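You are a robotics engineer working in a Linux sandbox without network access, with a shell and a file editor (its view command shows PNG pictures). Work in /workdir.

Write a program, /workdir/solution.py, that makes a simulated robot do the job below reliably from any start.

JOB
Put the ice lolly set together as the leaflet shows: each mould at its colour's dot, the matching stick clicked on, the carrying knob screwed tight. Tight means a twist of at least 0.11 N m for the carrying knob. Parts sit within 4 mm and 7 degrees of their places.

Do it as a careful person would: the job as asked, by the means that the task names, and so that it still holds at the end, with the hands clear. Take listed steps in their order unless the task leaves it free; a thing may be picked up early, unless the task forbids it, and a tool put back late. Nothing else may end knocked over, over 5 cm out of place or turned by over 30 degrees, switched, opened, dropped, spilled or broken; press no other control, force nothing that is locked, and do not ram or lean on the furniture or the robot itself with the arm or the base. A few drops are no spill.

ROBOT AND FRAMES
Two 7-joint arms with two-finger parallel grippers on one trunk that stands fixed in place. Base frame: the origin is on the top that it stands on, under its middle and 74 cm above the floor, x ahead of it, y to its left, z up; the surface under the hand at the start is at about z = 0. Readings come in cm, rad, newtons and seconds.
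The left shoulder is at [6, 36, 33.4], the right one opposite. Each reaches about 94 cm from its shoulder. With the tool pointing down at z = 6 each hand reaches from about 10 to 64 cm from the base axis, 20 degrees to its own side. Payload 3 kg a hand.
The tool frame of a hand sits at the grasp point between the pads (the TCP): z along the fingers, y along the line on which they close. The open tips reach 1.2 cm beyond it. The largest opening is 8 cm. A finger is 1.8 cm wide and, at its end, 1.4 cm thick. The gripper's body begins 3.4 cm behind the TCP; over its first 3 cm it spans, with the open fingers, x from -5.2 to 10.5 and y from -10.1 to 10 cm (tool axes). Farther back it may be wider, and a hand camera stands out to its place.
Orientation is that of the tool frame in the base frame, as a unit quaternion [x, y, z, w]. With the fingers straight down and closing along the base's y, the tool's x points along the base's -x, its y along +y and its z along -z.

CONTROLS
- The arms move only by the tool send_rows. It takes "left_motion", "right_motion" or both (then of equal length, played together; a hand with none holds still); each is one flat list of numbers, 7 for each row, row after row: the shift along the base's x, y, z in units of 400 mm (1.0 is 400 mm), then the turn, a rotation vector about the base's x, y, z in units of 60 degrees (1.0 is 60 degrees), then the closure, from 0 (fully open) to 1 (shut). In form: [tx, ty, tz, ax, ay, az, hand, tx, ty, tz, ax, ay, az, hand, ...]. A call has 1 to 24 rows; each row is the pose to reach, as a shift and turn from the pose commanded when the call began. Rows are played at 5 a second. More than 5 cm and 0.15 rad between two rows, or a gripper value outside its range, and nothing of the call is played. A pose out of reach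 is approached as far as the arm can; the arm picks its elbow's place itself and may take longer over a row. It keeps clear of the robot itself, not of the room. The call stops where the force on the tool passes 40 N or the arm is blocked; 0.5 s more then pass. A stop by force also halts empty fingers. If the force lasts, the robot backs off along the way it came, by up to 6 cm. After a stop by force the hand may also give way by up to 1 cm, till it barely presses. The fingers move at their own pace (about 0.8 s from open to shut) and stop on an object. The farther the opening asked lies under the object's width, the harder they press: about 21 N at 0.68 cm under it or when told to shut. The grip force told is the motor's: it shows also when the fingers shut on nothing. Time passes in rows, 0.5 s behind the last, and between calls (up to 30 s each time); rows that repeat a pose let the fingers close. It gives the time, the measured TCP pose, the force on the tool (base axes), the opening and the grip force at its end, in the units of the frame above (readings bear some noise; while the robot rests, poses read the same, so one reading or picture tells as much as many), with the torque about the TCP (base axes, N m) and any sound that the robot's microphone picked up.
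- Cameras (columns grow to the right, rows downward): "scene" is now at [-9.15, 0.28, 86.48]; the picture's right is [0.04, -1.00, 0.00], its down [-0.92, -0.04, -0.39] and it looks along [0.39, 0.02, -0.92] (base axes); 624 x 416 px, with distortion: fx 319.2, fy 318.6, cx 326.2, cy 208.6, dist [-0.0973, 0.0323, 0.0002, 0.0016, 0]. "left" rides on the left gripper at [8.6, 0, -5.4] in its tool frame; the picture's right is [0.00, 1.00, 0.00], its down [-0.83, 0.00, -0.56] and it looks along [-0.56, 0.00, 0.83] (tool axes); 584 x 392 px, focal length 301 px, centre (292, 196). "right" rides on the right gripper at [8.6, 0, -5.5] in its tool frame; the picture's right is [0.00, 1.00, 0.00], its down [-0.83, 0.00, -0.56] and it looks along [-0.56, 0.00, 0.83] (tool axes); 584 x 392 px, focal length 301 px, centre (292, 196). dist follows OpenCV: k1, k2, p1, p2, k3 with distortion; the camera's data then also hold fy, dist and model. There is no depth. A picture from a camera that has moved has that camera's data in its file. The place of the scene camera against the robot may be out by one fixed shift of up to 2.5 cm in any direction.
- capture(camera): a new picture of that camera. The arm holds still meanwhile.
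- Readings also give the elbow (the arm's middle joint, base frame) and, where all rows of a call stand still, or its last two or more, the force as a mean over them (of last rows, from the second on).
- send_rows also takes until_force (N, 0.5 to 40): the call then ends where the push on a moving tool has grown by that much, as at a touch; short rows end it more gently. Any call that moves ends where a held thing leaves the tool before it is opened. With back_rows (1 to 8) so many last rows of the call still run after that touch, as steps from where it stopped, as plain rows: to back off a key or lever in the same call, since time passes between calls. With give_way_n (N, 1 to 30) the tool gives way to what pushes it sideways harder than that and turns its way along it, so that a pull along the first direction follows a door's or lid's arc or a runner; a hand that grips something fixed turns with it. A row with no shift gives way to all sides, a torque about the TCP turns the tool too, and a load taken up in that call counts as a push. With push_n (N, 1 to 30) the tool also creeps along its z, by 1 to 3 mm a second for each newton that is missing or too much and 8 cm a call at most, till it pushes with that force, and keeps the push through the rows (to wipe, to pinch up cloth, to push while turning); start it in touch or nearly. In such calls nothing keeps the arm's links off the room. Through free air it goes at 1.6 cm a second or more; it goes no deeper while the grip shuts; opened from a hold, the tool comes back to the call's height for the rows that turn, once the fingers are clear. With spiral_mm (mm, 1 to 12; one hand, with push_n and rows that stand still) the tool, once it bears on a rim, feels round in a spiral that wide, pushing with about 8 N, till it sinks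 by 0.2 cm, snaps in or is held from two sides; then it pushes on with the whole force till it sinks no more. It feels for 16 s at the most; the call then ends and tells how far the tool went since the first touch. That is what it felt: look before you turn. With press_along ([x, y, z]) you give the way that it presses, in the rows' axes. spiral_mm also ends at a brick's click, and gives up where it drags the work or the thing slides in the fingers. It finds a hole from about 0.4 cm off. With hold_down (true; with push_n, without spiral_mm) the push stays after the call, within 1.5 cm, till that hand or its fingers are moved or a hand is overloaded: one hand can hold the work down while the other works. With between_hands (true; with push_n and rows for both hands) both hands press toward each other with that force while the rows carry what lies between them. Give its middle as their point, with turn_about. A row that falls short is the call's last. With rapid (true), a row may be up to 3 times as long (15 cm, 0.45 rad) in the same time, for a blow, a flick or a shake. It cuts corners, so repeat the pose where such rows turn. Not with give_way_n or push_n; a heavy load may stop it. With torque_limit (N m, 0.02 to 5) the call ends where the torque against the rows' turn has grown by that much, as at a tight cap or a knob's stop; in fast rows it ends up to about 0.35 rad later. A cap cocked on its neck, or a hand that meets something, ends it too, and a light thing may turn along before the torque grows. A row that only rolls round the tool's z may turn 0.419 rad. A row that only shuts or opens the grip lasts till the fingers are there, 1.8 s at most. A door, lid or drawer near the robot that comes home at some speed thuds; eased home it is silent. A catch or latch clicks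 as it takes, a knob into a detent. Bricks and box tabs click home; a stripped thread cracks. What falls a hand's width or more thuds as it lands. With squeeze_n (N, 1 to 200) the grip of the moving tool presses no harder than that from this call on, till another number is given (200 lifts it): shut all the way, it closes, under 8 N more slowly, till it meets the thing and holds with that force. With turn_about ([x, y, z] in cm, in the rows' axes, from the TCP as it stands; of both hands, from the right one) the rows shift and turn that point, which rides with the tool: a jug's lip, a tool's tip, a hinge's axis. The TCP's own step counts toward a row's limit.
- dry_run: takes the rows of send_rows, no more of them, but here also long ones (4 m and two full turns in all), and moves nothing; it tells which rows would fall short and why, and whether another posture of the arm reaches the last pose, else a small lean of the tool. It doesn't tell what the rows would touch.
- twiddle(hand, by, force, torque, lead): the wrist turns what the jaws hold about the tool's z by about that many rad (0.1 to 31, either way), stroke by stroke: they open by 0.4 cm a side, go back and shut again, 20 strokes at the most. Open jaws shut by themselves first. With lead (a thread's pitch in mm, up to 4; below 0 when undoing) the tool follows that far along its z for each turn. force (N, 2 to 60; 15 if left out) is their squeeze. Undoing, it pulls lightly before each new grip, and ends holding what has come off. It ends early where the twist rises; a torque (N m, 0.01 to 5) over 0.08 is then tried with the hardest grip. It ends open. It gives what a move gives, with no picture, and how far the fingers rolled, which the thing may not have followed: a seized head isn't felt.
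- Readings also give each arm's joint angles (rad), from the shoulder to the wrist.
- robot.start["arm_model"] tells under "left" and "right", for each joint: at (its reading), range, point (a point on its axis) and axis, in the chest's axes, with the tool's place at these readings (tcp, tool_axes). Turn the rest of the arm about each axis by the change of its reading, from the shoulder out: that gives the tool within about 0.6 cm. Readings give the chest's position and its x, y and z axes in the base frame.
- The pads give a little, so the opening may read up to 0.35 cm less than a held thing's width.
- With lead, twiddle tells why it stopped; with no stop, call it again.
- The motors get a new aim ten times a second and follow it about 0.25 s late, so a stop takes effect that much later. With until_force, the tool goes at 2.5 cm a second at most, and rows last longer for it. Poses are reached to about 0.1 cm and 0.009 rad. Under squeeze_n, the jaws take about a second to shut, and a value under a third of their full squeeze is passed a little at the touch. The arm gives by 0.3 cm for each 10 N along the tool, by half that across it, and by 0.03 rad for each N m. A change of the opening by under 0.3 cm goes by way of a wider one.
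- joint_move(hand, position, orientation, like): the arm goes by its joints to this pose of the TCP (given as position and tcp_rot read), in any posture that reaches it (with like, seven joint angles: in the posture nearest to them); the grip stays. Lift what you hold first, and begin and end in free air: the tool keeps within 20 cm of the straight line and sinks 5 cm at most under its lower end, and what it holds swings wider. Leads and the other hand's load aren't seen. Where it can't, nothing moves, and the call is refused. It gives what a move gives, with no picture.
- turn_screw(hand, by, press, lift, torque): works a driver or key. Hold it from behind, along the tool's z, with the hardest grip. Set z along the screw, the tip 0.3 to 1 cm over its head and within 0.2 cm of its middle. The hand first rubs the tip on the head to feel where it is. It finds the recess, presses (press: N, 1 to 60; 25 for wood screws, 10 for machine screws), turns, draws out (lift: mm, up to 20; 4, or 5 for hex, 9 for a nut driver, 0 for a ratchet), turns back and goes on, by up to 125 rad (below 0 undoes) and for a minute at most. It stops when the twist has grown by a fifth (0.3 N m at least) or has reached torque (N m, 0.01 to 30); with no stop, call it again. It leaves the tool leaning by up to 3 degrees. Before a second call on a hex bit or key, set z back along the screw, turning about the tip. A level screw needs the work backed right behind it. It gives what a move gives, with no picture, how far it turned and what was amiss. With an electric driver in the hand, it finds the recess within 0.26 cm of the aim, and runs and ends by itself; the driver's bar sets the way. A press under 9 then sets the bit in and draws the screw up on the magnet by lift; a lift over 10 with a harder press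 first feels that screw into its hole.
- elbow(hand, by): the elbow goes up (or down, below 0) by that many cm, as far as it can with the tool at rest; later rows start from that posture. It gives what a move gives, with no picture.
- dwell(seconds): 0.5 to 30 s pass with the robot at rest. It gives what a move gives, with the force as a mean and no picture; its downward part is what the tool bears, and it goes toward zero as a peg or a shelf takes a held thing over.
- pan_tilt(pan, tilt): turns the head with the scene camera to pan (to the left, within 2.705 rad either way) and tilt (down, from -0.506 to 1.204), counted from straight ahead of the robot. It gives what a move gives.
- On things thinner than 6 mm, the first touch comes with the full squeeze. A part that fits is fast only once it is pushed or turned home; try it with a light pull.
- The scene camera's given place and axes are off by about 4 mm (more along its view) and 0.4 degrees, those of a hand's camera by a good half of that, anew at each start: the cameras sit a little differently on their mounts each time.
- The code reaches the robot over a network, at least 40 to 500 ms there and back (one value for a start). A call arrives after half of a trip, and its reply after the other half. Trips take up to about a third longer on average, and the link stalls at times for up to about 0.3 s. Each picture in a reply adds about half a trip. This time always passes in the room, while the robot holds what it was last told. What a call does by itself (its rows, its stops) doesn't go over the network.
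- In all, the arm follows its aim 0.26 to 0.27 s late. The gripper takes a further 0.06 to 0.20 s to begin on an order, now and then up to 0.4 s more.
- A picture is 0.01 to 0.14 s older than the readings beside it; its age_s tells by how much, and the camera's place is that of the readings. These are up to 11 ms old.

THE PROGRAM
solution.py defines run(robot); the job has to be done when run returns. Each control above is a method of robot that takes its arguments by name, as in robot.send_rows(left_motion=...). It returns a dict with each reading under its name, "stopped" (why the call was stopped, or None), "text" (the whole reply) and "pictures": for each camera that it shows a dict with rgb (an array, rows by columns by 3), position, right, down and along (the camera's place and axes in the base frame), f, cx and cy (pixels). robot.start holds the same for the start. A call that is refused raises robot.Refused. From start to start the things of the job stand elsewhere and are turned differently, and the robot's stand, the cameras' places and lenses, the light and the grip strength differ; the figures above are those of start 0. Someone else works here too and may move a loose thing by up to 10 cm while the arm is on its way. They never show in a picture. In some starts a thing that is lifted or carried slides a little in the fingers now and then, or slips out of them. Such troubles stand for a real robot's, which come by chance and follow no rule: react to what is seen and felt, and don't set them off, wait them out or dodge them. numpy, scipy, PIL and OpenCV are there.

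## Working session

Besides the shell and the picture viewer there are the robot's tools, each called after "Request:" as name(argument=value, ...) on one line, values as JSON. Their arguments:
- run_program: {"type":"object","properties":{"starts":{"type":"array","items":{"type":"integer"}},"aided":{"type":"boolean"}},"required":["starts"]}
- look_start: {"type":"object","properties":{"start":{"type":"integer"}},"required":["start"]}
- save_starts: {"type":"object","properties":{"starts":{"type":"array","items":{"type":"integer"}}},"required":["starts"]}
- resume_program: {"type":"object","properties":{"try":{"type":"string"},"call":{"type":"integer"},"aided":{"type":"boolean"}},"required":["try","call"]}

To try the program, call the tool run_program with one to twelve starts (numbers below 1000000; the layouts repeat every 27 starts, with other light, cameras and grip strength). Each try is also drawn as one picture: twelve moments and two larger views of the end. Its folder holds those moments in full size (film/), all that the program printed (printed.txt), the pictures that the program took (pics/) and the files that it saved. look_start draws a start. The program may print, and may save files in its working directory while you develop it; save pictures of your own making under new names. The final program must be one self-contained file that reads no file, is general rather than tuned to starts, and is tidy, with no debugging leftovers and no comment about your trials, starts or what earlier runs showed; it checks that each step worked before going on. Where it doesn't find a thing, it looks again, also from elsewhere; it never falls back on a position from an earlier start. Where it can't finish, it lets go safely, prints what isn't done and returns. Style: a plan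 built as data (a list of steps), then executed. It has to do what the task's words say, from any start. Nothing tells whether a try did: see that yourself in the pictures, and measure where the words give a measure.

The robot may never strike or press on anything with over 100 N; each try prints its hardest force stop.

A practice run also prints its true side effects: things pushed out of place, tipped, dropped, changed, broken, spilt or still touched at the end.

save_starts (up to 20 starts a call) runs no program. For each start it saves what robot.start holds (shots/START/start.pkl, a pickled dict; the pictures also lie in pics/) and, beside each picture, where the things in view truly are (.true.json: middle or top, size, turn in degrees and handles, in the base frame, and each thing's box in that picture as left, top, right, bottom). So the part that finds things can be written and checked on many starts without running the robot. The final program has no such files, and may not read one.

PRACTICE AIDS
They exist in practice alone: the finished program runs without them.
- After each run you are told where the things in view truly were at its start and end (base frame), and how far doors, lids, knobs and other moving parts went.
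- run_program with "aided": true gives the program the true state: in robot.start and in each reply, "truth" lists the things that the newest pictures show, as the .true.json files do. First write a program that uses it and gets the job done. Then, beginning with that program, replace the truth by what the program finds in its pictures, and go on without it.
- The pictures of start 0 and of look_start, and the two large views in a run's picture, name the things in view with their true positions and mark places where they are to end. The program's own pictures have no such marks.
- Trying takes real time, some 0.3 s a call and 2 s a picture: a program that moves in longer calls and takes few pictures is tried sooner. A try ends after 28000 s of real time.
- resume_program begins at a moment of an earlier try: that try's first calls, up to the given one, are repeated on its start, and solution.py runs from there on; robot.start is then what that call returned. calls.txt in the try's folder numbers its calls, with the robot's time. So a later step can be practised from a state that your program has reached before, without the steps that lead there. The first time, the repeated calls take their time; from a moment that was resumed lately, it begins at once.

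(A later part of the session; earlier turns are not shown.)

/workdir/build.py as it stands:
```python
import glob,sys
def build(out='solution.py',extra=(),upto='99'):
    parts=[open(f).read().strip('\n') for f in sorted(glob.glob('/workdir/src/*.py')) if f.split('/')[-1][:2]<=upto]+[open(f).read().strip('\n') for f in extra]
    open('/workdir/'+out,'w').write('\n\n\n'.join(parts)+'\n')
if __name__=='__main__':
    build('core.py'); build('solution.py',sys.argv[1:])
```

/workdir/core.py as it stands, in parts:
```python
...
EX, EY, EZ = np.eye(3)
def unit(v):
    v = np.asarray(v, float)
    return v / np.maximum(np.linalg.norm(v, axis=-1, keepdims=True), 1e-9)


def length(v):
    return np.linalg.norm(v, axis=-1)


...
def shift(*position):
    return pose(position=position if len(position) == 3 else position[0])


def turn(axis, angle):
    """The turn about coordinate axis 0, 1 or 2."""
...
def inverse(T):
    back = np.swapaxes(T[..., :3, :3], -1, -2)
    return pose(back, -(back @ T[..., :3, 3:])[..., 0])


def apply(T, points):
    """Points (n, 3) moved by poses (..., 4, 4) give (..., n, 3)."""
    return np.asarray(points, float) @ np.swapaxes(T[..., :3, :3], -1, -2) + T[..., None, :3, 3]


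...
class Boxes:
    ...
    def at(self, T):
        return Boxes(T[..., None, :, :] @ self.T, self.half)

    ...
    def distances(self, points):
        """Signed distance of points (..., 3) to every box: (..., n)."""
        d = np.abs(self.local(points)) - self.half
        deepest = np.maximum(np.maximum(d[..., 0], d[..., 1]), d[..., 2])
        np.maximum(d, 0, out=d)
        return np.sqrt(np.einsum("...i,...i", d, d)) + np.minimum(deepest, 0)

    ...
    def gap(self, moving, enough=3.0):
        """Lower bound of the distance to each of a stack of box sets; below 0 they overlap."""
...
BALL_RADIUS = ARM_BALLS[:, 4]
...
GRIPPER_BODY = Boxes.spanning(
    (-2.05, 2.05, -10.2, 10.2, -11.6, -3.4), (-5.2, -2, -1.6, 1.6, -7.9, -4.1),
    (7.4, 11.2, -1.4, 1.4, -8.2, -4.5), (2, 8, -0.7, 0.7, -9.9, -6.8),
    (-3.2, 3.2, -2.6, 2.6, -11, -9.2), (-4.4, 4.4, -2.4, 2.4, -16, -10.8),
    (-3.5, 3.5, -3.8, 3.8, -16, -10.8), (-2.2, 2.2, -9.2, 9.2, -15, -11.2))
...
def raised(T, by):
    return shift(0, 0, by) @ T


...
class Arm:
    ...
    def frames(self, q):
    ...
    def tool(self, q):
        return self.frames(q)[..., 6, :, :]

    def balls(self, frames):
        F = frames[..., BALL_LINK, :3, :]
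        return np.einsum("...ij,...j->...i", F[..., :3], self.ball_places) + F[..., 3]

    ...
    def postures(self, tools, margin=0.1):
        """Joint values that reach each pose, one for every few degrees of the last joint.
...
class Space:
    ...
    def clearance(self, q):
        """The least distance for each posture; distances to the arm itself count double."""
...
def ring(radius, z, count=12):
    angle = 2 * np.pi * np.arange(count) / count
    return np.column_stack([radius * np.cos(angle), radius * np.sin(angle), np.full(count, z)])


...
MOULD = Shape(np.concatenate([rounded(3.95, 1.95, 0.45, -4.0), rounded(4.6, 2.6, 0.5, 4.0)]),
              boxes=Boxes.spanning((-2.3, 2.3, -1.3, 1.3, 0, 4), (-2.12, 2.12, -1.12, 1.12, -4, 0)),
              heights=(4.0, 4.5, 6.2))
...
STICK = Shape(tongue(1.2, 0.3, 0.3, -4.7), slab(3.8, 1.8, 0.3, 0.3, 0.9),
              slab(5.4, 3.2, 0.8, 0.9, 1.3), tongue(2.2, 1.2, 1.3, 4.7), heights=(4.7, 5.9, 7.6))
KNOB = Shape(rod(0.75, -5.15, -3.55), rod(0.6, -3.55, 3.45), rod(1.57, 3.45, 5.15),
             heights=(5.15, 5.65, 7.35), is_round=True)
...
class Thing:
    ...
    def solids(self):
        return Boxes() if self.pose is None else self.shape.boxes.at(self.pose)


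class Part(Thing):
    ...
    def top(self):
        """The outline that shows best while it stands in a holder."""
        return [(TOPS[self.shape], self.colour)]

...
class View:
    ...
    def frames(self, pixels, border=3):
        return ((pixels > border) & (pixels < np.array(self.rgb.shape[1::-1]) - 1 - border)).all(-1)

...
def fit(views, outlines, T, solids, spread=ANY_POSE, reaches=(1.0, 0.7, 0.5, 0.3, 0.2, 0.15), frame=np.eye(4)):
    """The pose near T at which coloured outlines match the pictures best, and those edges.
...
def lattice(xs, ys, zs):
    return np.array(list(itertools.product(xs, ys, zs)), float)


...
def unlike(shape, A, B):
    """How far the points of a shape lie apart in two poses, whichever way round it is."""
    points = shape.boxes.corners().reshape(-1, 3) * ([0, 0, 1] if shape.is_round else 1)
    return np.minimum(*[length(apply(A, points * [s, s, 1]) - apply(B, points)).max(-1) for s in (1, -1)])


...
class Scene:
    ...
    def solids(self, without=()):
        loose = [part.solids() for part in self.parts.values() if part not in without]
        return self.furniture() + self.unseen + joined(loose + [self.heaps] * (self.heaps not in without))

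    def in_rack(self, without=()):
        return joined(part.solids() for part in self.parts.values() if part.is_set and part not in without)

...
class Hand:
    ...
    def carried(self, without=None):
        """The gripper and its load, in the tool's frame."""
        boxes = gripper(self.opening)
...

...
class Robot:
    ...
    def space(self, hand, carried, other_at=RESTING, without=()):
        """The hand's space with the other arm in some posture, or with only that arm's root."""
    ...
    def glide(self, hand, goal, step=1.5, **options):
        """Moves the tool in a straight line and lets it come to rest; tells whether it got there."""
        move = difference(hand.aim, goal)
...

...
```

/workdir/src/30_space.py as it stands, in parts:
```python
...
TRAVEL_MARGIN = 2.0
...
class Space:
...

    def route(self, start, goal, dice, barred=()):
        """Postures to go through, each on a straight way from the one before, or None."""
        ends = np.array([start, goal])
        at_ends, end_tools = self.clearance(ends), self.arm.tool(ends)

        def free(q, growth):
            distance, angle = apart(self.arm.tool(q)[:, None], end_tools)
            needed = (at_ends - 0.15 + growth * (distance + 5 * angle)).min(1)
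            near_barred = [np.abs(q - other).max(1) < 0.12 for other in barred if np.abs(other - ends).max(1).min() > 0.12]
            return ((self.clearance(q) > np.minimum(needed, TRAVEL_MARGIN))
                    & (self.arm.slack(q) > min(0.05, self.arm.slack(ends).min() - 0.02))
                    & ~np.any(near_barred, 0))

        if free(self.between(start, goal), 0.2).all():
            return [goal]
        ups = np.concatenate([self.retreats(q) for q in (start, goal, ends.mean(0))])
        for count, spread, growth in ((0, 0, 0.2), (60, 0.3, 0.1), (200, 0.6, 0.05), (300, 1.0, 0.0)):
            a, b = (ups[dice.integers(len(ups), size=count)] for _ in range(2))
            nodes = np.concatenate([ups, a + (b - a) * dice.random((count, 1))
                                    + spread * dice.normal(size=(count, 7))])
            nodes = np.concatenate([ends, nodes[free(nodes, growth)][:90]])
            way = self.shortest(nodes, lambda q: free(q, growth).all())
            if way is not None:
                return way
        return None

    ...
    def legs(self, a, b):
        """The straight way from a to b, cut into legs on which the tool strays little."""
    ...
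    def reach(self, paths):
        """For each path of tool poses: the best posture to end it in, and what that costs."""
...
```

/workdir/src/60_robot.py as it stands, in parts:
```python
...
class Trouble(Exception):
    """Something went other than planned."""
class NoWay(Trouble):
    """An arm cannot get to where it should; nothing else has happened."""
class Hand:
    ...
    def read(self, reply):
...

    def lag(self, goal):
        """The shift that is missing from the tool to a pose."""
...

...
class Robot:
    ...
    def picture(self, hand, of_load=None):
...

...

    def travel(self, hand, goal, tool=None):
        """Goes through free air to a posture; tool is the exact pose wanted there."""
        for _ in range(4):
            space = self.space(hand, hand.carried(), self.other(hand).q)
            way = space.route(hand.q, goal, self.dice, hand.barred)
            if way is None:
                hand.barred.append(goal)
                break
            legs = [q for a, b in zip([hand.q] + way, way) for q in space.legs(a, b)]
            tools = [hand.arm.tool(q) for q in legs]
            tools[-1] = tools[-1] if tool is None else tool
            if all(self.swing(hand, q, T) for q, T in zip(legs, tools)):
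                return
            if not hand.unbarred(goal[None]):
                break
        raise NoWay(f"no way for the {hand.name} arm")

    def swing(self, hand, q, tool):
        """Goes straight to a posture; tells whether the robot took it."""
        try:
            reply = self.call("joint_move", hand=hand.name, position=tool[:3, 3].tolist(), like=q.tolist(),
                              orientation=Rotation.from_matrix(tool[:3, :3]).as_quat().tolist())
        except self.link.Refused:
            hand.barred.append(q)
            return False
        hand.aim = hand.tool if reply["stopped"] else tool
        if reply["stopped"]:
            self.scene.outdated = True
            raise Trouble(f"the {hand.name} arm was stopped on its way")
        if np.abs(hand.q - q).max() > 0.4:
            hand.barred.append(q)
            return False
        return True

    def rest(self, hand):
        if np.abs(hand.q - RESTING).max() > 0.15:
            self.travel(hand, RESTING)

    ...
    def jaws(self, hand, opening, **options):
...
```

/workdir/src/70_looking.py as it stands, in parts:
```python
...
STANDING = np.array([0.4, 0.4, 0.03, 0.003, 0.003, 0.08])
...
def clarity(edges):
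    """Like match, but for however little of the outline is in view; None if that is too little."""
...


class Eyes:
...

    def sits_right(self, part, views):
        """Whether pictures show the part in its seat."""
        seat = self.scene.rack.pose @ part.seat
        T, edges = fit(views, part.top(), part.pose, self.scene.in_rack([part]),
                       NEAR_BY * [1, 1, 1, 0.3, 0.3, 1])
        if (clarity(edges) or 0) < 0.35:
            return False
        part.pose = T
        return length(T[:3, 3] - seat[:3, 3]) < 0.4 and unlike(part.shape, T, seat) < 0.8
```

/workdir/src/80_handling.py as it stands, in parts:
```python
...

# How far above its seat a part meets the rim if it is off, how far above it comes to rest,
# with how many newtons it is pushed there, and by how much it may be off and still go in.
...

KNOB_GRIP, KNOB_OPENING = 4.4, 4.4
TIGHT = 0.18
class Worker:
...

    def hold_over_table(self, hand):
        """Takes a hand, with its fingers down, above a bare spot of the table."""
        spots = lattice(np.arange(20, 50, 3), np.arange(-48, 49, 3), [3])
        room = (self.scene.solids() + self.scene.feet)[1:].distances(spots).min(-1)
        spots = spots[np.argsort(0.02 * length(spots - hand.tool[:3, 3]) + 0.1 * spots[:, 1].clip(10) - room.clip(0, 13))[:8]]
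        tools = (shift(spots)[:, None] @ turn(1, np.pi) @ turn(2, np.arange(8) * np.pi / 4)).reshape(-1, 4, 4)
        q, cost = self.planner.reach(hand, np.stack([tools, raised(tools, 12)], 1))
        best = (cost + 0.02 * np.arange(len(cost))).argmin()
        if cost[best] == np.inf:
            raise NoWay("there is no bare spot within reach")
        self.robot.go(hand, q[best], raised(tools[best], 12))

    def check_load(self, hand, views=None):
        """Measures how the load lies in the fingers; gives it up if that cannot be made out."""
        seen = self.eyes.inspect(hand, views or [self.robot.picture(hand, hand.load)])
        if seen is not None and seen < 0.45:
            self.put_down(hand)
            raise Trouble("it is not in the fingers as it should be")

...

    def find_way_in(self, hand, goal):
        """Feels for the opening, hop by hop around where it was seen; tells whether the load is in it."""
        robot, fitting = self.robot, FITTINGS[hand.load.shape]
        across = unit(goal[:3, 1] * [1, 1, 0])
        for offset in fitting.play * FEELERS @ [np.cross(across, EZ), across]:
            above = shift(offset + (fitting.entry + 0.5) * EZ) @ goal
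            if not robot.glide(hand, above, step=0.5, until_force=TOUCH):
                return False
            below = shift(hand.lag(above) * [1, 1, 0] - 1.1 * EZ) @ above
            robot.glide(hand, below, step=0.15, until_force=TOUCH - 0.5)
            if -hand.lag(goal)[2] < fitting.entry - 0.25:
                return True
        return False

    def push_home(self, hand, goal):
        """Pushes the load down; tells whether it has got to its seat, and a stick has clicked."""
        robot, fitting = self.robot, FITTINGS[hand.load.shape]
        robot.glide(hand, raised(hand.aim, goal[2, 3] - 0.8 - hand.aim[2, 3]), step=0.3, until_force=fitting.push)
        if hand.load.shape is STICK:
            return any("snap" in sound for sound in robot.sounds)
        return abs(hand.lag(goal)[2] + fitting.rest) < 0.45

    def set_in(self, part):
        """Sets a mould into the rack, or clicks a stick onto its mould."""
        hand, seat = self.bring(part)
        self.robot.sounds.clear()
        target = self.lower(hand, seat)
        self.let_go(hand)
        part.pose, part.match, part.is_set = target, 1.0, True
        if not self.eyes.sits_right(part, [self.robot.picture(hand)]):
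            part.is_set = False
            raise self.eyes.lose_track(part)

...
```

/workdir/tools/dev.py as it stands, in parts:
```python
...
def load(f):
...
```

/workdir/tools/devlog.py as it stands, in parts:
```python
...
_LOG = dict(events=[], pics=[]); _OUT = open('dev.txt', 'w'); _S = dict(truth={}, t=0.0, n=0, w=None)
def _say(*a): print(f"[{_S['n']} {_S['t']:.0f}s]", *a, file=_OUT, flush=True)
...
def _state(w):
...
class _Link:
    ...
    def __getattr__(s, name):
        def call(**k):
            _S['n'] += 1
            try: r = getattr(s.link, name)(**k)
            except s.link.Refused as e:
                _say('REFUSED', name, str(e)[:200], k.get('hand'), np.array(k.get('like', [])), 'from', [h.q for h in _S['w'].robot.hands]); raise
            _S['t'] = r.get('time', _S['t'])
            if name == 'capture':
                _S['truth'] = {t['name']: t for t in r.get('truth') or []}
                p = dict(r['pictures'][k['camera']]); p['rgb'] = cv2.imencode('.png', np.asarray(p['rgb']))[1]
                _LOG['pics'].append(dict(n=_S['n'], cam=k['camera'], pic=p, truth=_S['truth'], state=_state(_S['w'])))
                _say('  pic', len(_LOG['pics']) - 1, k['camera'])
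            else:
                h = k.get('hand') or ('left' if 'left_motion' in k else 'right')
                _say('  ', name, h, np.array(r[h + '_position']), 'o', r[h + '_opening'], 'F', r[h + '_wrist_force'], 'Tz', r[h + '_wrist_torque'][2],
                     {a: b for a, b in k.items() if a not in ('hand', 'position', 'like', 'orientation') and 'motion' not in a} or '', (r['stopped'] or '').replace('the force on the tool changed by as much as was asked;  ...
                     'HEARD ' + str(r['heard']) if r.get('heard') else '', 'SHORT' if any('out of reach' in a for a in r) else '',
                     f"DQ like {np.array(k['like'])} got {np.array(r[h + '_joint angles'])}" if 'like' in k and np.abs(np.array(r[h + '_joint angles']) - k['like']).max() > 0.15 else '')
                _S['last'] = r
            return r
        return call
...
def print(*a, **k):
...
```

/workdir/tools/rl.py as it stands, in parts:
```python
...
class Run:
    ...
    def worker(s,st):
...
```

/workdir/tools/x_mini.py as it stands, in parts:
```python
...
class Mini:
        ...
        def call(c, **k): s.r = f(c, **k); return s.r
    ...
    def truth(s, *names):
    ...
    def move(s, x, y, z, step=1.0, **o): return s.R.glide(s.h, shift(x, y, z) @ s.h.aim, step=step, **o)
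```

Request:
resume_program(try="013_start0", call=51, aided=true)

```text
start 0: the program ran to its end; ended at 244 s after 58 calls; force stops 0; side effects: il orange is still touched; picture: runs/015_start0/film.png
truly, at the start (base frame, cm): lolly rack middle [32.5, 6.2, 3.2], turned 73.0 degrees; red lolly mould middle [33.8, 33.6, 4.5], turned -86.0 degrees; orange lolly mould middle [40.7, 41.9, 4.5], turned -86.0 degrees; yellow lolly mould middle [34.3, 25.8, 4.5], turned -86.0 degrees; green lolly mould middle [41.8, 26.4, 4.5], turned -86.0 degrees; blue lolly mould middle [35.5, 52.8, 4.0], turned 26.0 degrees; purple lolly mould middle [41.2, 34.1, 4.5], turned -86.0 degrees; red lolly stick middle [43.6, -50.2, 1.9], turned -127.0 degrees; orange lolly stick middle [19.4, -39.7, 3.0], turned 179.0 degrees; yellow lolly stick middle [38.5, -21.5, 5.9], turned -90.0 degrees; green lolly stick middle [22.7, -28.2, 3.0], turned 89.0 degrees; blue lolly stick middle [38.5, -13.7, 5.9], turned -90.0 degrees; purple lolly stick middle [15.1, -24.8, 3.0], turned 28.0 degrees; carrying knob middle [20.6, 36.4, 5.2], turned -113.0 degrees; orange t-shirt middle [61.8, -35.3, 3.6]; lolly leaflet middle [59.6, 11.9, 13.3], turned -89.0 degrees
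truly, at the end (base frame, cm): lolly rack middle [32.2, 6.5, 3.2], turned 73.0 degrees; red lolly mould middle [33.8, 33.6, 4.5], turned -86.0 degrees; orange lolly mould middle [29.2, 6.9, 9.5], turned -106.0 degrees; blue lolly mould middle [35.5, 52.8, 4.0], turned 26.0 degrees; red lolly stick middle [43.6, -50.2, 1.9], turned -127.0 degrees; orange lolly stick middle [19.4, -39.7, 3.0], turned 179.0 degrees; yellow lolly stick middle [38.5, -21.5, 5.9], turned -90.0 degrees; green lolly stick middle [22.7, -28.2, 3.0], turned 89.0 degrees; blue lolly stick middle [38.5, -13.7, 5.9], turned -90.0 degrees; purple lolly stick middle [15.1, -24.8, 3.0], turned 28.0 degrees; carrying knob middle [20.6, 36.4, 5.2], turned -113.0 degrees; mould block middle [33.8, 33.6, 1.1], turned -86.0 degrees; lolly leaflet middle [59.6, 11.9, 13.3], turned -89.0 degrees; drying stand middle [34.5, -21.5, 3.4], turned -90.0 degrees
start [29.29  7.43 16.08] F [-0.2, -0.1, -1.3] T [-0.04, -0.01, 0.0]   ([29.2, 7.3, 12.5], -106.0, 0) ([32.5, 6.2, 3.2], 73.0, 0)
0 0 z 11.89 u -0.07 v -0.08 z 8.4 tilt 0 yaw -106.0 rack [32.5, 6.2] 73.0
0.15 0 z 11.93 u 0.09 v 0.08 z 8.4 tilt 0 yaw -106.0 rack [32.5, 6.2] 73.0
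-0.15 0 z 12.64 u -0.30 v -0.04 z 9.1 tilt 0 yaw -106.0 rack [32.5, 6.2] 73.0
   spiral 8.8 8.05 u -0.10 v 0.02 z 4.5 tilt 1 yaw -106.0 rack [32.5, 6.2] 73.0 stopped in row 2 (left hand): it sank and bears again, or is held from two sides; the commanded pose is now the measured one [('the left tool went since the first touch', [-0.02, 0.2, -4.59])]
0 0.15 z 11.97 u -0.04 v 0.14 z 8.4 tilt 0 yaw -106.0 rack [32.5, 6.2] 73.0
0 -0.15 z 12.64 u -0.02 v -0.27 z 9.1 tilt 0 yaw -106.0 rack [32.5, 6.2] 73.0
   spiral 8.6 8.04 u -0.01 v 0.05 z 4.5 tilt 0 yaw -106.0 rack [32.6, 6.2] 74.0 stopped in row 2 (left hand): it sank and bears again, or is held from two sides; the commanded pose is now the measured one [('the left tool went since the first touch', [-0.16, 0.1, -4.59])]
0.3 0 z 11.95 u 0.21 v 0.01 z 8.4 tilt 1 yaw -106.0 rack [32.6, 6.2] 74.0
-0.3 0 z 12.62 u -0.38 v 0.25 z 9.1 tilt 1 yaw -106.0 rack [32.6, 6.2] 74.0
   spiral 17.2 12.44 u -0.32 v 0.06 z 8.9 tilt 5 yaw -107.0 rack [32.3, 6.4] 74.0 None [('the left tool went since the first touch', [-0.06, 0.5, -0.17])]
0 0.3 z 12.49 u -0.32 v 0.06 z 9.0 tilt 4 yaw -106.0 rack [32.3, 6.4] 74.0
   spiral 14.9 8.1 u -0.07 v -0.08 z 4.6 tilt 3 yaw -106.0 rack [32.2, 6.5] 73.0 stopped in row 2 (left hand): it sank and bears again, or is held from two sides; the commanded pose is now the measured one [('the left tool went since the first touch', [0.14, 0.31, -4.36])]
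0 -0.3 z 12.73 u -0.37 v -0.48 z 9.2 tilt 4 yaw -106.0 rack [32.3, 6.4] 73.0
   spiral 22.4 8.05 u 0.02 v -0.05 z 4.6 tilt 2 yaw -106.0 rack [32.3, 6.4] 73.0 stopped in row 2 (left hand): it sank and bears again, or is held from two sides; the commanded pose is now the measured one [('the left tool went since the first touch', [-0.35, 0.57, -4.65])]
0.45 0.3 z 12.14 u -0.01 v 0.05 z 8.6 tilt 3 yaw -107.0 rack [32.3, 6.4] 73.0
-0.5 -0.2 z 12.68 u -0.88 v -0.53 z 9.2 tilt 3 yaw -107.0 rack [32.3, 6.4] 73.0
   spiral 17.2 12.5 u -0.52 v -0.32 z 9.0 tilt 3 yaw -107.0 rack [32.2, 6.5] 73.0 None [('the left tool went since the first touch', [-0.17, 0.49, -0.17])]
```

```bash
cd /workdir; cat > /tmp/x.py <<'EOF'
def run(robot):
    m = Mini(robot, 'left'); N = ('orange lolly stick', 'orange lolly mould'); h = m.h
    u = np.array([np.cos(np.radians(-47)), np.sin(np.radians(-47)), 0]); v = np.cross(EZ, u)
    home = shift(np.array([27.32, 2.6, 15.0]) - h.aim[:3, 3]) @ h.aim
    def rel():
        (c, yaw, tilt), (r, ryaw, rt) = m.truth(*N)
        d = np.array(c) - np.array(r); return f'u {d @ u:.2f} v {d @ v:.2f} dz {d[2]:.1f} tilt {tilt} mould {r} {ryaw} {rt}'
    for a, b in ((0.7, 0), (0, 0.55), (-0.5, 0), (0, -0.4), (0.35, 0), (0, 0.28), (-0.2, 0), (0, 0)):
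        m.R.glide(h, shift(a * u + b * v) @ home); m.move(0, 0, -3.3, step=0.3, until_force=10); f = m.r['left_wrist_force']
        print(a, b, 'z', h.tool[2, 3], f, rel())
        m.move(0, 0, -1.4, step=0.15, until_force=8); print('    z', h.tool[2, 3], m.r['left_wrist_force'], m.r.get('heard'), rel())
        if m.R.sounds: break
        m.R.glide(h, raised(h.aim, 15 - h.aim[2, 3]))
EOF
./py build.py tools/x_mini.py /tmp/x.py
```

```text
(no output)
```

Request:
resume_program(try="013_start15", call=143, aided=true)

```text
start 15: the program ran to its end; ended at 400 s after 35 calls; force stops 0; side effects: il orange stick is still touched; picture: runs/016_start15/film.png
truly, at the start (base frame, cm): lolly rack middle [24.6, 0.4, 3.2], turned -47.0 degrees; red lolly mould middle [32.8, 30.0, 4.5], turned -100.0 degrees; orange lolly mould middle [41.6, 36.3, 4.5], turned -100.0 degrees; yellow lolly mould middle [31.4, 22.4, 4.5], turned -100.0 degrees; green lolly mould middle [43.0, 7.1, 4.0], turned 26.0 degrees; blue lolly mould middle [34.3, 37.7, 4.5], turned -100.0 degrees; purple lolly mould middle [40.2, 28.7, 4.5], turned -100.0 degrees; red lolly stick middle [41.9, -38.2, 5.9], turned -94.0 degrees; orange lolly stick middle [33.9, -37.7, 5.9], turned -94.0 degrees; yellow lolly stick middle [42.3, -30.4, 5.9], turned -94.0 degrees; green lolly stick middle [34.8, -22.1, 5.9], turned -94.0 degrees; blue lolly stick middle [48.2, -7.9, 2.9], turned 5.0 degrees; purple lolly stick middle [34.3, -29.9, 5.9], turned -94.0 degrees; carrying knob middle [25.5, 31.4, 5.7], turned 80.0 degrees; lolly leaflet middle [61.5, 6.9, 13.3], turned -89.0 degrees; orange t-shirt middle [61.8, -40.3, 3.6]
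truly, at the end (base frame, cm): lolly rack middle [24.9, 0.5, 3.2], turned -47.0 degrees; red lolly mould middle [32.8, 30.0, 4.5], turned -100.0 degrees; orange lolly mould middle [27.4, 2.7, 4.5], turned 133.0 degrees; green lolly mould middle [43.0, 7.1, 4.0], turned 26.0 degrees; blue lolly mould middle [22.4, -1.8, 4.5], turned 133.0 degrees; red lolly stick middle [41.9, -38.2, 5.9], turned -94.0 degrees; orange lolly stick middle [27.4, 2.8, 7.6], turned -47.0 degrees; yellow lolly stick middle [42.3, -30.4, 5.9], turned -94.0 degrees; green lolly stick middle [34.8, -22.1, 5.9], turned -94.0 degrees; blue lolly stick middle [48.2, -7.9, 2.9], turned 5.0 degrees; purple lolly stick middle [34.3, -29.9, 5.9], turned -94.0 degrees; carrying knob middle [25.5, 31.4, 5.7], turned 80.0 degrees; mould block middle [32.8, 30.0, 1.1], turned -100.0 degrees; lolly leaflet middle [61.5, 6.9, 13.3], turned -89.0 degrees; drying stand middle [38.3, -30.1, 3.4], turned -94.0 degrees
0.7 0 z 11.73 [0.4, -0.2, -0.5] u 0.57 v 0.02 dz 4.1 tilt 1 mould [27.3, 2.6, 4.5] 134.0 0
    z 11.31 [-0.8, -1.0, 2.6] None u 0.71 v 0.02 dz 3.6 tilt 2 mould [27.3, 2.6, 4.5] 133.0 0
0 0.55 z 11.58 [-0.2, -0.8, -0.1] u -0.16 v 0.56 dz 3.9 tilt 2 mould [27.3, 2.6, 4.5] 133.0 0
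    z 11.37 [-0.1, 0.5, 2.4] None u -0.09 v 0.49 dz 3.7 tilt 2 mould [27.3, 2.6, 4.5] 133.0 0
-0.5 0 z 11.66 [0.6, -0.2, 0.3] u -0.50 v 0.19 dz 4.0 tilt 2 mould [27.2, 2.6, 4.5] 133.0 0
    z 11.37 [0.5, -0.2, 1.9] None u -0.57 v -0.02 dz 3.7 tilt 2 mould [27.3, 2.6, 4.5] 133.0 0
0 -0.4 z 11.77 [-0.3, 0.1, 0.1] u -0.06 v -0.36 dz 4.1 tilt 2 mould [27.3, 2.6, 4.5] 133.0 0
    z 11.37 [0.3, -0.3, 2.6] None u 0.01 v -0.28 dz 3.7 tilt 2 mould [27.2, 2.6, 4.5] 133.0 1
0.35 0 z 11.61 [-0.2, 0.3, 0.0] u 0.28 v 0.15 dz 3.9 tilt 2 mould [27.3, 2.6, 4.5] 133.0 0
    z 11.28 [0.3, -1.2, 2.5] None u 0.42 v 0.01 dz 3.6 tilt 2 mould [27.2, 2.6, 4.5] 133.0 0
0 0.28 z 11.75 [-1.3, -0.2, 0.2] u -0.08 v 0.35 dz 4.1 tilt 1 mould [27.2, 2.6, 4.5] 133.0 0
    z 10.81 [-1.2, -0.9, 0.7] snap u -0.07 v 0.07 dz 3.1 tilt 2 mould [27.4, 2.7, 4.5] 133.0 1
```

```bash
cd /workdir; grep REFUSED runs/013*/dev.txt | cut -c1-260; tail -3 runs/013_start6/calls.txt; cat > /tmp/x.py <<'EOF'
def run(robot):
    m = Mini(robot, 'left'); h = m.h; a = h.q.copy(); b = np.array([1.07, 0.25, 0.04, 2.11, 0.23, 0.95, 0.77]); print(a)
    def go(tag, q):
        T = h.arm.tool(q)
        try: m.R.call('joint_move', hand='left', position=T[:3, 3].tolist(), like=q.tolist(), orientation=Rotation.from_matrix(T[:3, :3]).as_quat().tolist()); print(tag, 'ok', np.abs(h.q - q).max().round(2), m.r['time']); return True
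        except robot.Refused as e: print(tag, 'refused', e)
    P = h.arm.tool(np.linspace(a, b, 9)); print(P[:, :3, 3].round(0).tolist(), P[:, 2, 2].round(2))
    if go('same', b): go('back', a)
    c = b.copy(); c[6] = a[6]
    if go('no roll', c): go('back', a)
    for s in (0.85, 0.7, 0.5):
        if go(s, a + s * (b - a)): go('rest', b); go('back', a); break
EOF
./py build.py tools/x_mini.py /tmp/x.py
```

```text
runs/013_start6/dev.txt:[95 190s] REFUSED joint_move it found no way there; nothing moved left [1.07 0.25 0.04 2.11 0.23 0.95 0.77] from [array([ 0.87,  0.89,  0.7 ,  1.08, -0.5 ,  1.09, -3.31]), array([ 0. , -0.6, -0. ,  1.9,  0. ,  1.6, -0. ])]
92 188.0 s send_rows
93 188.0 s capture
94 189.6 s joint_move
```

Request:
resume_program(try="013_start6", call=93, aided=true)

```text
start 6: the program ran to its end; ended at 198 s after 6 calls; force stops 0; side effects: il orange stick is still touched; picture: runs/017_start6/film.png
truly, at the start (base frame, cm): lolly rack middle [28.4, -10.2, 3.2], turned 169.0 degrees; red lolly mould middle [34.5, 18.5, 4.5], turned -90.0 degrees; orange lolly mould middle [47.7, 38.5, 4.0], turned -128.0 degrees; yellow lolly mould middle [34.5, 10.7, 4.5], turned -90.0 degrees; green lolly mould middle [42.0, 10.7, 4.5], turned -90.0 degrees; blue lolly mould middle [33.9, 32.3, 4.0], turned -162.0 degrees; purple lolly mould middle [42.0, 18.5, 4.5], turned -90.0 degrees; red lolly stick middle [45.5, -41.3, 1.3], turned -86.0 degrees; orange lolly stick middle [28.0, -44.6, 5.9], turned -94.0 degrees; yellow lolly stick middle [43.1, -39.7, 2.6], turned -44.0 degrees; green lolly stick middle [29.1, -29.0, 5.9], turned -94.0 degrees; blue lolly stick middle [37.1, -29.6, 5.9], turned -94.0 degrees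; purple lolly stick middle [28.6, -36.8, 5.9], turned -94.0 degrees; carrying knob middle [19.0, 23.4, 5.2], turned 56.0 degrees; lolly leaflet middle [58.5, -7.3, 13.3], turned -91.0 degrees; drying stand middle [32.5, -37.1, 3.4], turned -94.0 degrees
truly, at the end (base frame, cm): lolly rack middle [28.3, -10.1, 3.2], turned 169.0 degrees; orange lolly mould middle [27.6, -13.5, 4.5], turned -11.0 degrees; blue lolly mould middle [28.9, -6.8, 4.5], turned -11.0 degrees; red lolly stick middle [45.5, -41.3, 1.3], turned -86.0 degrees; orange lolly stick middle [28.0, -44.6, 13.9], turned -94.0 degrees; yellow lolly stick middle [43.1, -39.7, 2.6], turned -44.0 degrees; green lolly stick middle [29.1, -29.0, 5.9], turned -94.0 degrees; blue lolly stick middle [37.1, -29.6, 5.9], turned -94.0 degrees; purple lolly stick middle [28.6, -36.8, 5.9], turned -94.0 degrees; carrying knob middle [19.0, 23.4, 5.2], turned 56.0 degrees; drying stand middle [32.5, -37.1, 3.4], turned -94.0 degrees; orange t-shirt middle [61.8, -50.3, 3.6]
truly, parts that move: second window sash turns from 0 (shut) to 80 (open) degrees: 0 at the start, 0 to 0 on the way, 0 at the end
[ 0.97  1.13  0.64  0.92 -0.56  0.99 -3.32]
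[[28.0, -45.0, 17.0], [26.0, -43.0, 17.0], [25.0, -40.0, 17.0], [24.0, -36.0, 17.0], [25.0, -33.0, 18.0], [25.0, -28.0, 18.0], [26.0, -24.0, 18.0], [27.0, -19.0, 19.0], [28.0, -14.0, 19.0]] [-0.97 -0.98 -0.99 -1.   -1.   -0.99 -0.99 -0.98 -0.97]
same refused it found no way there; nothing moved
no roll ok 0.03 194.6
back ok 0.01 197.3
0.85 refused it found no way there; nothing moved
0.7 refused it found no way there; nothing moved
0.5 refused it found no way there; nothing moved
```

```bash
cd /workdir; cat > /tmp/a.py <<'EOF'
from rl import *
R=Run('013_start6'); w=R.worker(R.events[-1][2]); h=w.robot.hands[0]; o=w.robot.hands[1]
b=np.array([1.07, 0.25, 0.04, 2.11, 0.23, 0.95, 0.77])
for a in (h.q,np.array([0.97,1.13,0.64,0.92,-0.56,0.99,-3.32])):
  Q=np.linspace(a,b,13); sp=w.robot.space(h,h.carried(),o.q); F=h.arm.frames(Q); T=F[:,6]
  print(T[:,:3,3].round(0).tolist())
  print('all',sp.clearance(Q).round(1))
  ob=o.arm.balls(o.arm.frames(o.q))
  d=(h.carried().distances(apply(inverse(T),ob))-BALL_RADIUS[:,None]); print('grip-other',d.min((1,2)).round(1),d.min(2).argmin(1), d.min(1).argmin(1))
  print('guard',h.arm.guarded.gap(GRIPPER_BODY.at(T),10).round(1))
  print('head',w.scene.head.gap(h.carried().at(T),20).round(1),(w.scene.head.distances(h.arm.balls(F))-BALL_RADIUS[:,None]).min((1,2)).round(1))
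  print('arm-arm',(length(h.arm.balls(F)[:,:,None]-ob)-BALL_RADIUS[:,None]-BALL_RADIUS).min((1,2)).round(1))
EOF
./py /tmp/a.py
```

```text
[[28.0, -42.0, 29.0], [27.0, -40.0, 28.0], [26.0, -39.0, 26.0], [25.0, -37.0, 25.0], [25.0, -35.0, 24.0], [25.0, -33.0, 23.0], [25.0, -30.0, 22.0], [25.0, -28.0, 21.0], [26.0, -25.0, 21.0], [26.0, -22.0, 20.0], [27.0, -19.0, 20.0], [27.0, -17.0, 19.0], [28.0, -14.0, 19.0]]
all [6.1 5.  4.5 4.  3.5 3.4 3.7 4.3 3.6 3.9 5.3 2.9 2.2]
grip-other [ 6.1  5.   4.5  5.9  7.8  8.4  8.7  6.6  5.7  6.6  8.2 11.  14.3] [5 6 5 5 6 7 7 7 7 7 7 7 7] [0 0 0 0 1 1 7 0 0 0 0 0 2]
guard [12.9 11.2 10.  11.  10.7 10.7 10.8 10.2  9.8 10.   9.6 11.2 13.1]
head [34.1 32.5 30.9 29.4 27.8 26.3 24.9 23.5 22.  20.5 20.1 18.7 17.7] [ 9.4  9.   8.7  8.5  8.4  8.4  8.6  8.9  9.3  9.7 10.1 10.6 11.4]
arm-arm [ 8.1  6.8  5.7  5.   4.5  4.4  4.7  5.3  6.3  7.6  9.2 11.  13. ]
[[28.0, -45.0, 17.0], [26.0, -43.0, 18.0], [25.0, -42.0, 18.0], [24.0, -40.0, 18.0], [24.0, -38.0, 18.0], [24.0, -35.0, 17.0], [25.0, -33.0, 18.0], [25.0, -30.0, 18.0], [26.0, -27.0, 18.0], [26.0, -24.0, 18.0], [27.0, -20.0, 18.0], [27.0, -17.0, 19.0], [28.0, -14.0, 19.0]]
all [ 1.6  0.4 -0.5 -0.9 -1.  -0.5  0.3  1.5  3.1  3.2  4.   2.6  2.2]
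grip-other [ 5.9  4.3  4.4  5.9  6.9  7.5  8.1  6.2  5.5  6.6  8.1 11.  14.3] [4 4 4 5 3 3 7 7 7 7 7 7 7] [0 0 0 0 1 1 7 0 0 0 0 0 2]
guard [ 4.8  5.9  6.5  6.9  6.1  6.2  6.3  6.7  7.1  7.8  8.6 10.8 13.1]
head [34.7 33.2 31.7 30.1 28.4 26.7 25.  23.4 21.8 20.4 20.1 19.  17.7] [ 7.5  7.2  7.   6.8  6.8  6.8  7.1  7.5  8.1  8.9  9.7 10.4 11.4]
arm-arm [ 2.6  1.4  0.5  0.1  0.   0.5  1.3  2.5  4.1  6.   8.2 10.5 13. ]
```

```bash
cd /workdir; python - <<'EOF'
def sub(f,a,b,n=1):
    s=open(f).read(); assert s.count(a)>=1,(f,a); open(f,'w').write(s.replace(a,b) if n==0 else s.replace(a,b,n))
def between(f,a,b,new):
    s=open(f).read(); i=s.index(a); j=s.index(b,i) if b else len(s); open(f,'w').write(s[:i]+new+s[j:])
f='src/80_handling.py'
between(f,'# How far above its seat','KNOB_GRIP','''# How far above its seat a part meets the rim if it is off, and how far above it comes to rest;
# with how many newtons it feels for its way in, and is pushed home; how far apart the tries are.
Fitting = namedtuple("Fitting", "entry rest feel push hop")
FITTINGS = {MOULD: Fitting(4.6, 0.0, 2.5, 5, 0.28), STICK: Fitting(0.55, 0.0, 8, 14, 0.32),
            KNOB: Fitting(1.3, 0.87, 2.5, 5, 0.25)}
HOPS = np.concatenate([[0 * EX], ring(1, 0, 6)[[0, 3, 1, 4, 2, 5]], ring(1.9, 0, 12)[np.arange(12) * 5 % 12]])

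''')
between(f,'    def hold_over_table','    def check_load','''    def hold_over_table(self, hand):
        """Takes a hand, with its fingers down, above a bare spot of the table."""
        spots = lattice(np.arange(18, 57, 4), np.arange(-48, self.scene.left - 10, 4), [3])
        room = (self.scene.solids() + self.scene.feet)[1:].distances(spots).min(-1)
        cost = 0.01 * length(spots - hand.tool[:3, 3]) - 0.5 * room.clip(0, 13)
        some = np.argsort(cost)[:40]
        tools = (shift(spots[some])[:, None] @ turn(1, np.pi) @ turn(2, np.arange(6) * np.pi / 3)).reshape(-1, 4, 4)
        q, effort = self.planner.reach(hand, np.stack([tools, raised(tools, 12)], 1))
        best = (effort + np.repeat(cost[some], 6)).argmin()
        if effort[best] == np.inf:
            raise NoWay("there is no bare spot within reach")
        self.robot.go(hand, q[best], raised(tools[best], 12))

''')
between(f,'    def find_way_in','    def set_in','''    def find_way_in(self, hand, goal):
        """Feels for the opening, hop by hop around where it was seen; tells whether the load is in it."""
        robot, fitting = self.robot, FITTINGS[hand.load.shape]
        across = unit(goal[:3, 1] * [1, 1, 0])
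        for offset in fitting.hop * HOPS @ [np.cross(across, EZ), across, EZ]:
            above = shift(offset + (fitting.entry + 0.5) * EZ) @ goal
            if not robot.glide(hand, above, step=0.4, until_force=fitting.feel + 2):
                return False
            robot.glide(hand, raised(above, -1.2), step=0.15, until_force=fitting.feel)
            if self.clicked() or -hand.lag(goal)[2] < fitting.entry - 0.3:
                return True
        return False

    def clicked(self):
        return any("snap" in sound for sound in self.robot.sounds)

    def press(self, hand, depth, force):
        self.robot.glide(hand, raised(hand.aim, -depth), step=0.25, until_force=force)

    def push_home(self, hand, goal):
        """Pushes the load down; tells whether it has got to its seat."""
        fitting = FITTINGS[hand.load.shape]
        if not self.clicked():
            self.press(hand, hand.aim[2, 3] - goal[2, 3] + 0.8, fitting.push)
        if hand.load.shape is STICK and not self.clicked():
            # With the pads loose, the fingertips press on the lid and the stick can right itself.
            self.robot.jaws(hand, hand.opening + 0.45)
            self.press(hand, 2.2, fitting.push)
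            return True
        return self.clicked() or abs(hand.lag(goal)[2] + fitting.rest) < 0.45

''')
sub(f,'''        if not self.eyes.sits_right(part, [self.robot.picture(hand)]):''','''        if (part.shape is STICK and not self.clicked()) or not self.eyes.sits_right(part, [self.robot.picture(hand)]):''')
f='src/70_looking.py'
between(f,'    def sits_right',None,'''    def sits_right(self, part, views):
        """Whether pictures show the part in its seat."""
        T, edges = fit(views, part.top(), part.pose, self.scene.in_rack([part]), STANDING)
        return (clarity(edges) or 0) > 0.35 and unlike(part.shape, T, self.scene.rack.pose @ part.seat) < 1.0
''')
f='src/30_space.py'
sub(f,'''    def route(self, start, goal, dice, barred=()):
        """Postures to go through, each on a straight way from the one before, or None."""''','''    def route(self, start, goal, dice, margin, barred):
        """Postures to go through, each on a straight way from the one before, or None.

        It keeps that margin where it can, and keeps away from the barred postures.
        """''')
sub(f,'''            near_barred = [np.abs(q - other).max(1) < 0.12 for other in barred if np.abs(other - ends).max(1).min() > 0.12]
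            return ((self.clearance(q) > np.minimum(needed, TRAVEL_MARGIN))''','''            near_barred = [np.abs(q - other).max(1) < min(0.35, 0.7 * np.abs(other - ends).max(1).min())
                           for other in barred]
            return ((self.clearance(q) > np.minimum(needed, margin))''')
f='src/60_robot.py'
between(f,'    def travel(','    def rest(','''    def travel(self, hand, goal, tool=None):
        """Goes through free air to a posture; tool is the exact pose wanted there.

        Where the robot will not take a leg, other and roomier ways are tried.
        """
        barred = []
        for margin in TRAVEL_MARGIN * np.array([1, 2.5, 4, 2.5, 1.5, 1]):
            space = self.space(hand, hand.carried(), self.other(hand).q)
            way = space.route(hand.q, goal, self.dice, margin, barred)
            if way is None and not barred:
                break
            for q in [q for a, b in zip([hand.q] + way, way) for q in space.legs(a, b)] if way else []:
                if not self.swing(hand, q, tool if q is way[-1] and tool is not None else hand.arm.tool(q)):
                    barred.append((hand.q + q) / 2)
                    break
                if q is way[-1]:
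                    return
        hand.barred.append(goal)
        raise NoWay(f"no way for the {hand.name} arm")

    def swing(self, hand, q, tool):
        """Goes straight to a posture; tells whether the robot took it."""
        try:
            reply = self.call("joint_move", hand=hand.name, position=tool[:3, 3].tolist(), like=q.tolist(),
                              orientation=Rotation.from_matrix(tool[:3, :3]).as_quat().tolist())
        except self.link.Refused:
            return False
        hand.aim = hand.tool if reply["stopped"] else tool
        if reply["stopped"]:
            self.scene.outdated = True
            raise Trouble(f"the {hand.name} arm was stopped on its way")
        return np.abs(hand.q - q).max() < 0.4

''')
f='tools/devlog.py'
sub(f,"_S['last'] = r","_S['last'] = r\n                if 'like' in k: _LOG.setdefault('jm', []).append((True, h, k['like'], before))")
sub(f,"_say('REFUSED',","_LOG.setdefault('jm', []).append((False, k.get('hand'), k.get('like'), before)); _say('REFUSED',")
sub(f,"            _S['n'] += 1\n","            _S['n'] += 1; before = _state(_S['w'])['hands']\n")
EOF
grep -n "def legs" -A10 src/30_space.py; ./py build.py tools/devlog.py tools/x_knob.py && ./py -c "import solution"
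```

```text
95:    def legs(self, a, b):
96-        """The straight way from a to b, cut into legs on which the tool strays little."""
97-        path = self.arm.tool(np.linspace(a, b, 15))[:, :3, 3]
98-        stray = length(path - np.linspace(path[0], path[-1], 15)).max()
99-        sink = min(path[0, 2], path[-1, 2]) - path[:, 2].min()
100-        if stray < 15 and sink < 3:
101-            return [b]
102-        return self.legs(a, (a + b) / 2) + self.legs((a + b) / 2, b)
103-
104-    def reach(self, paths):
105-        """For each path of tool poses: the best posture to end it in, and what that costs."""
```

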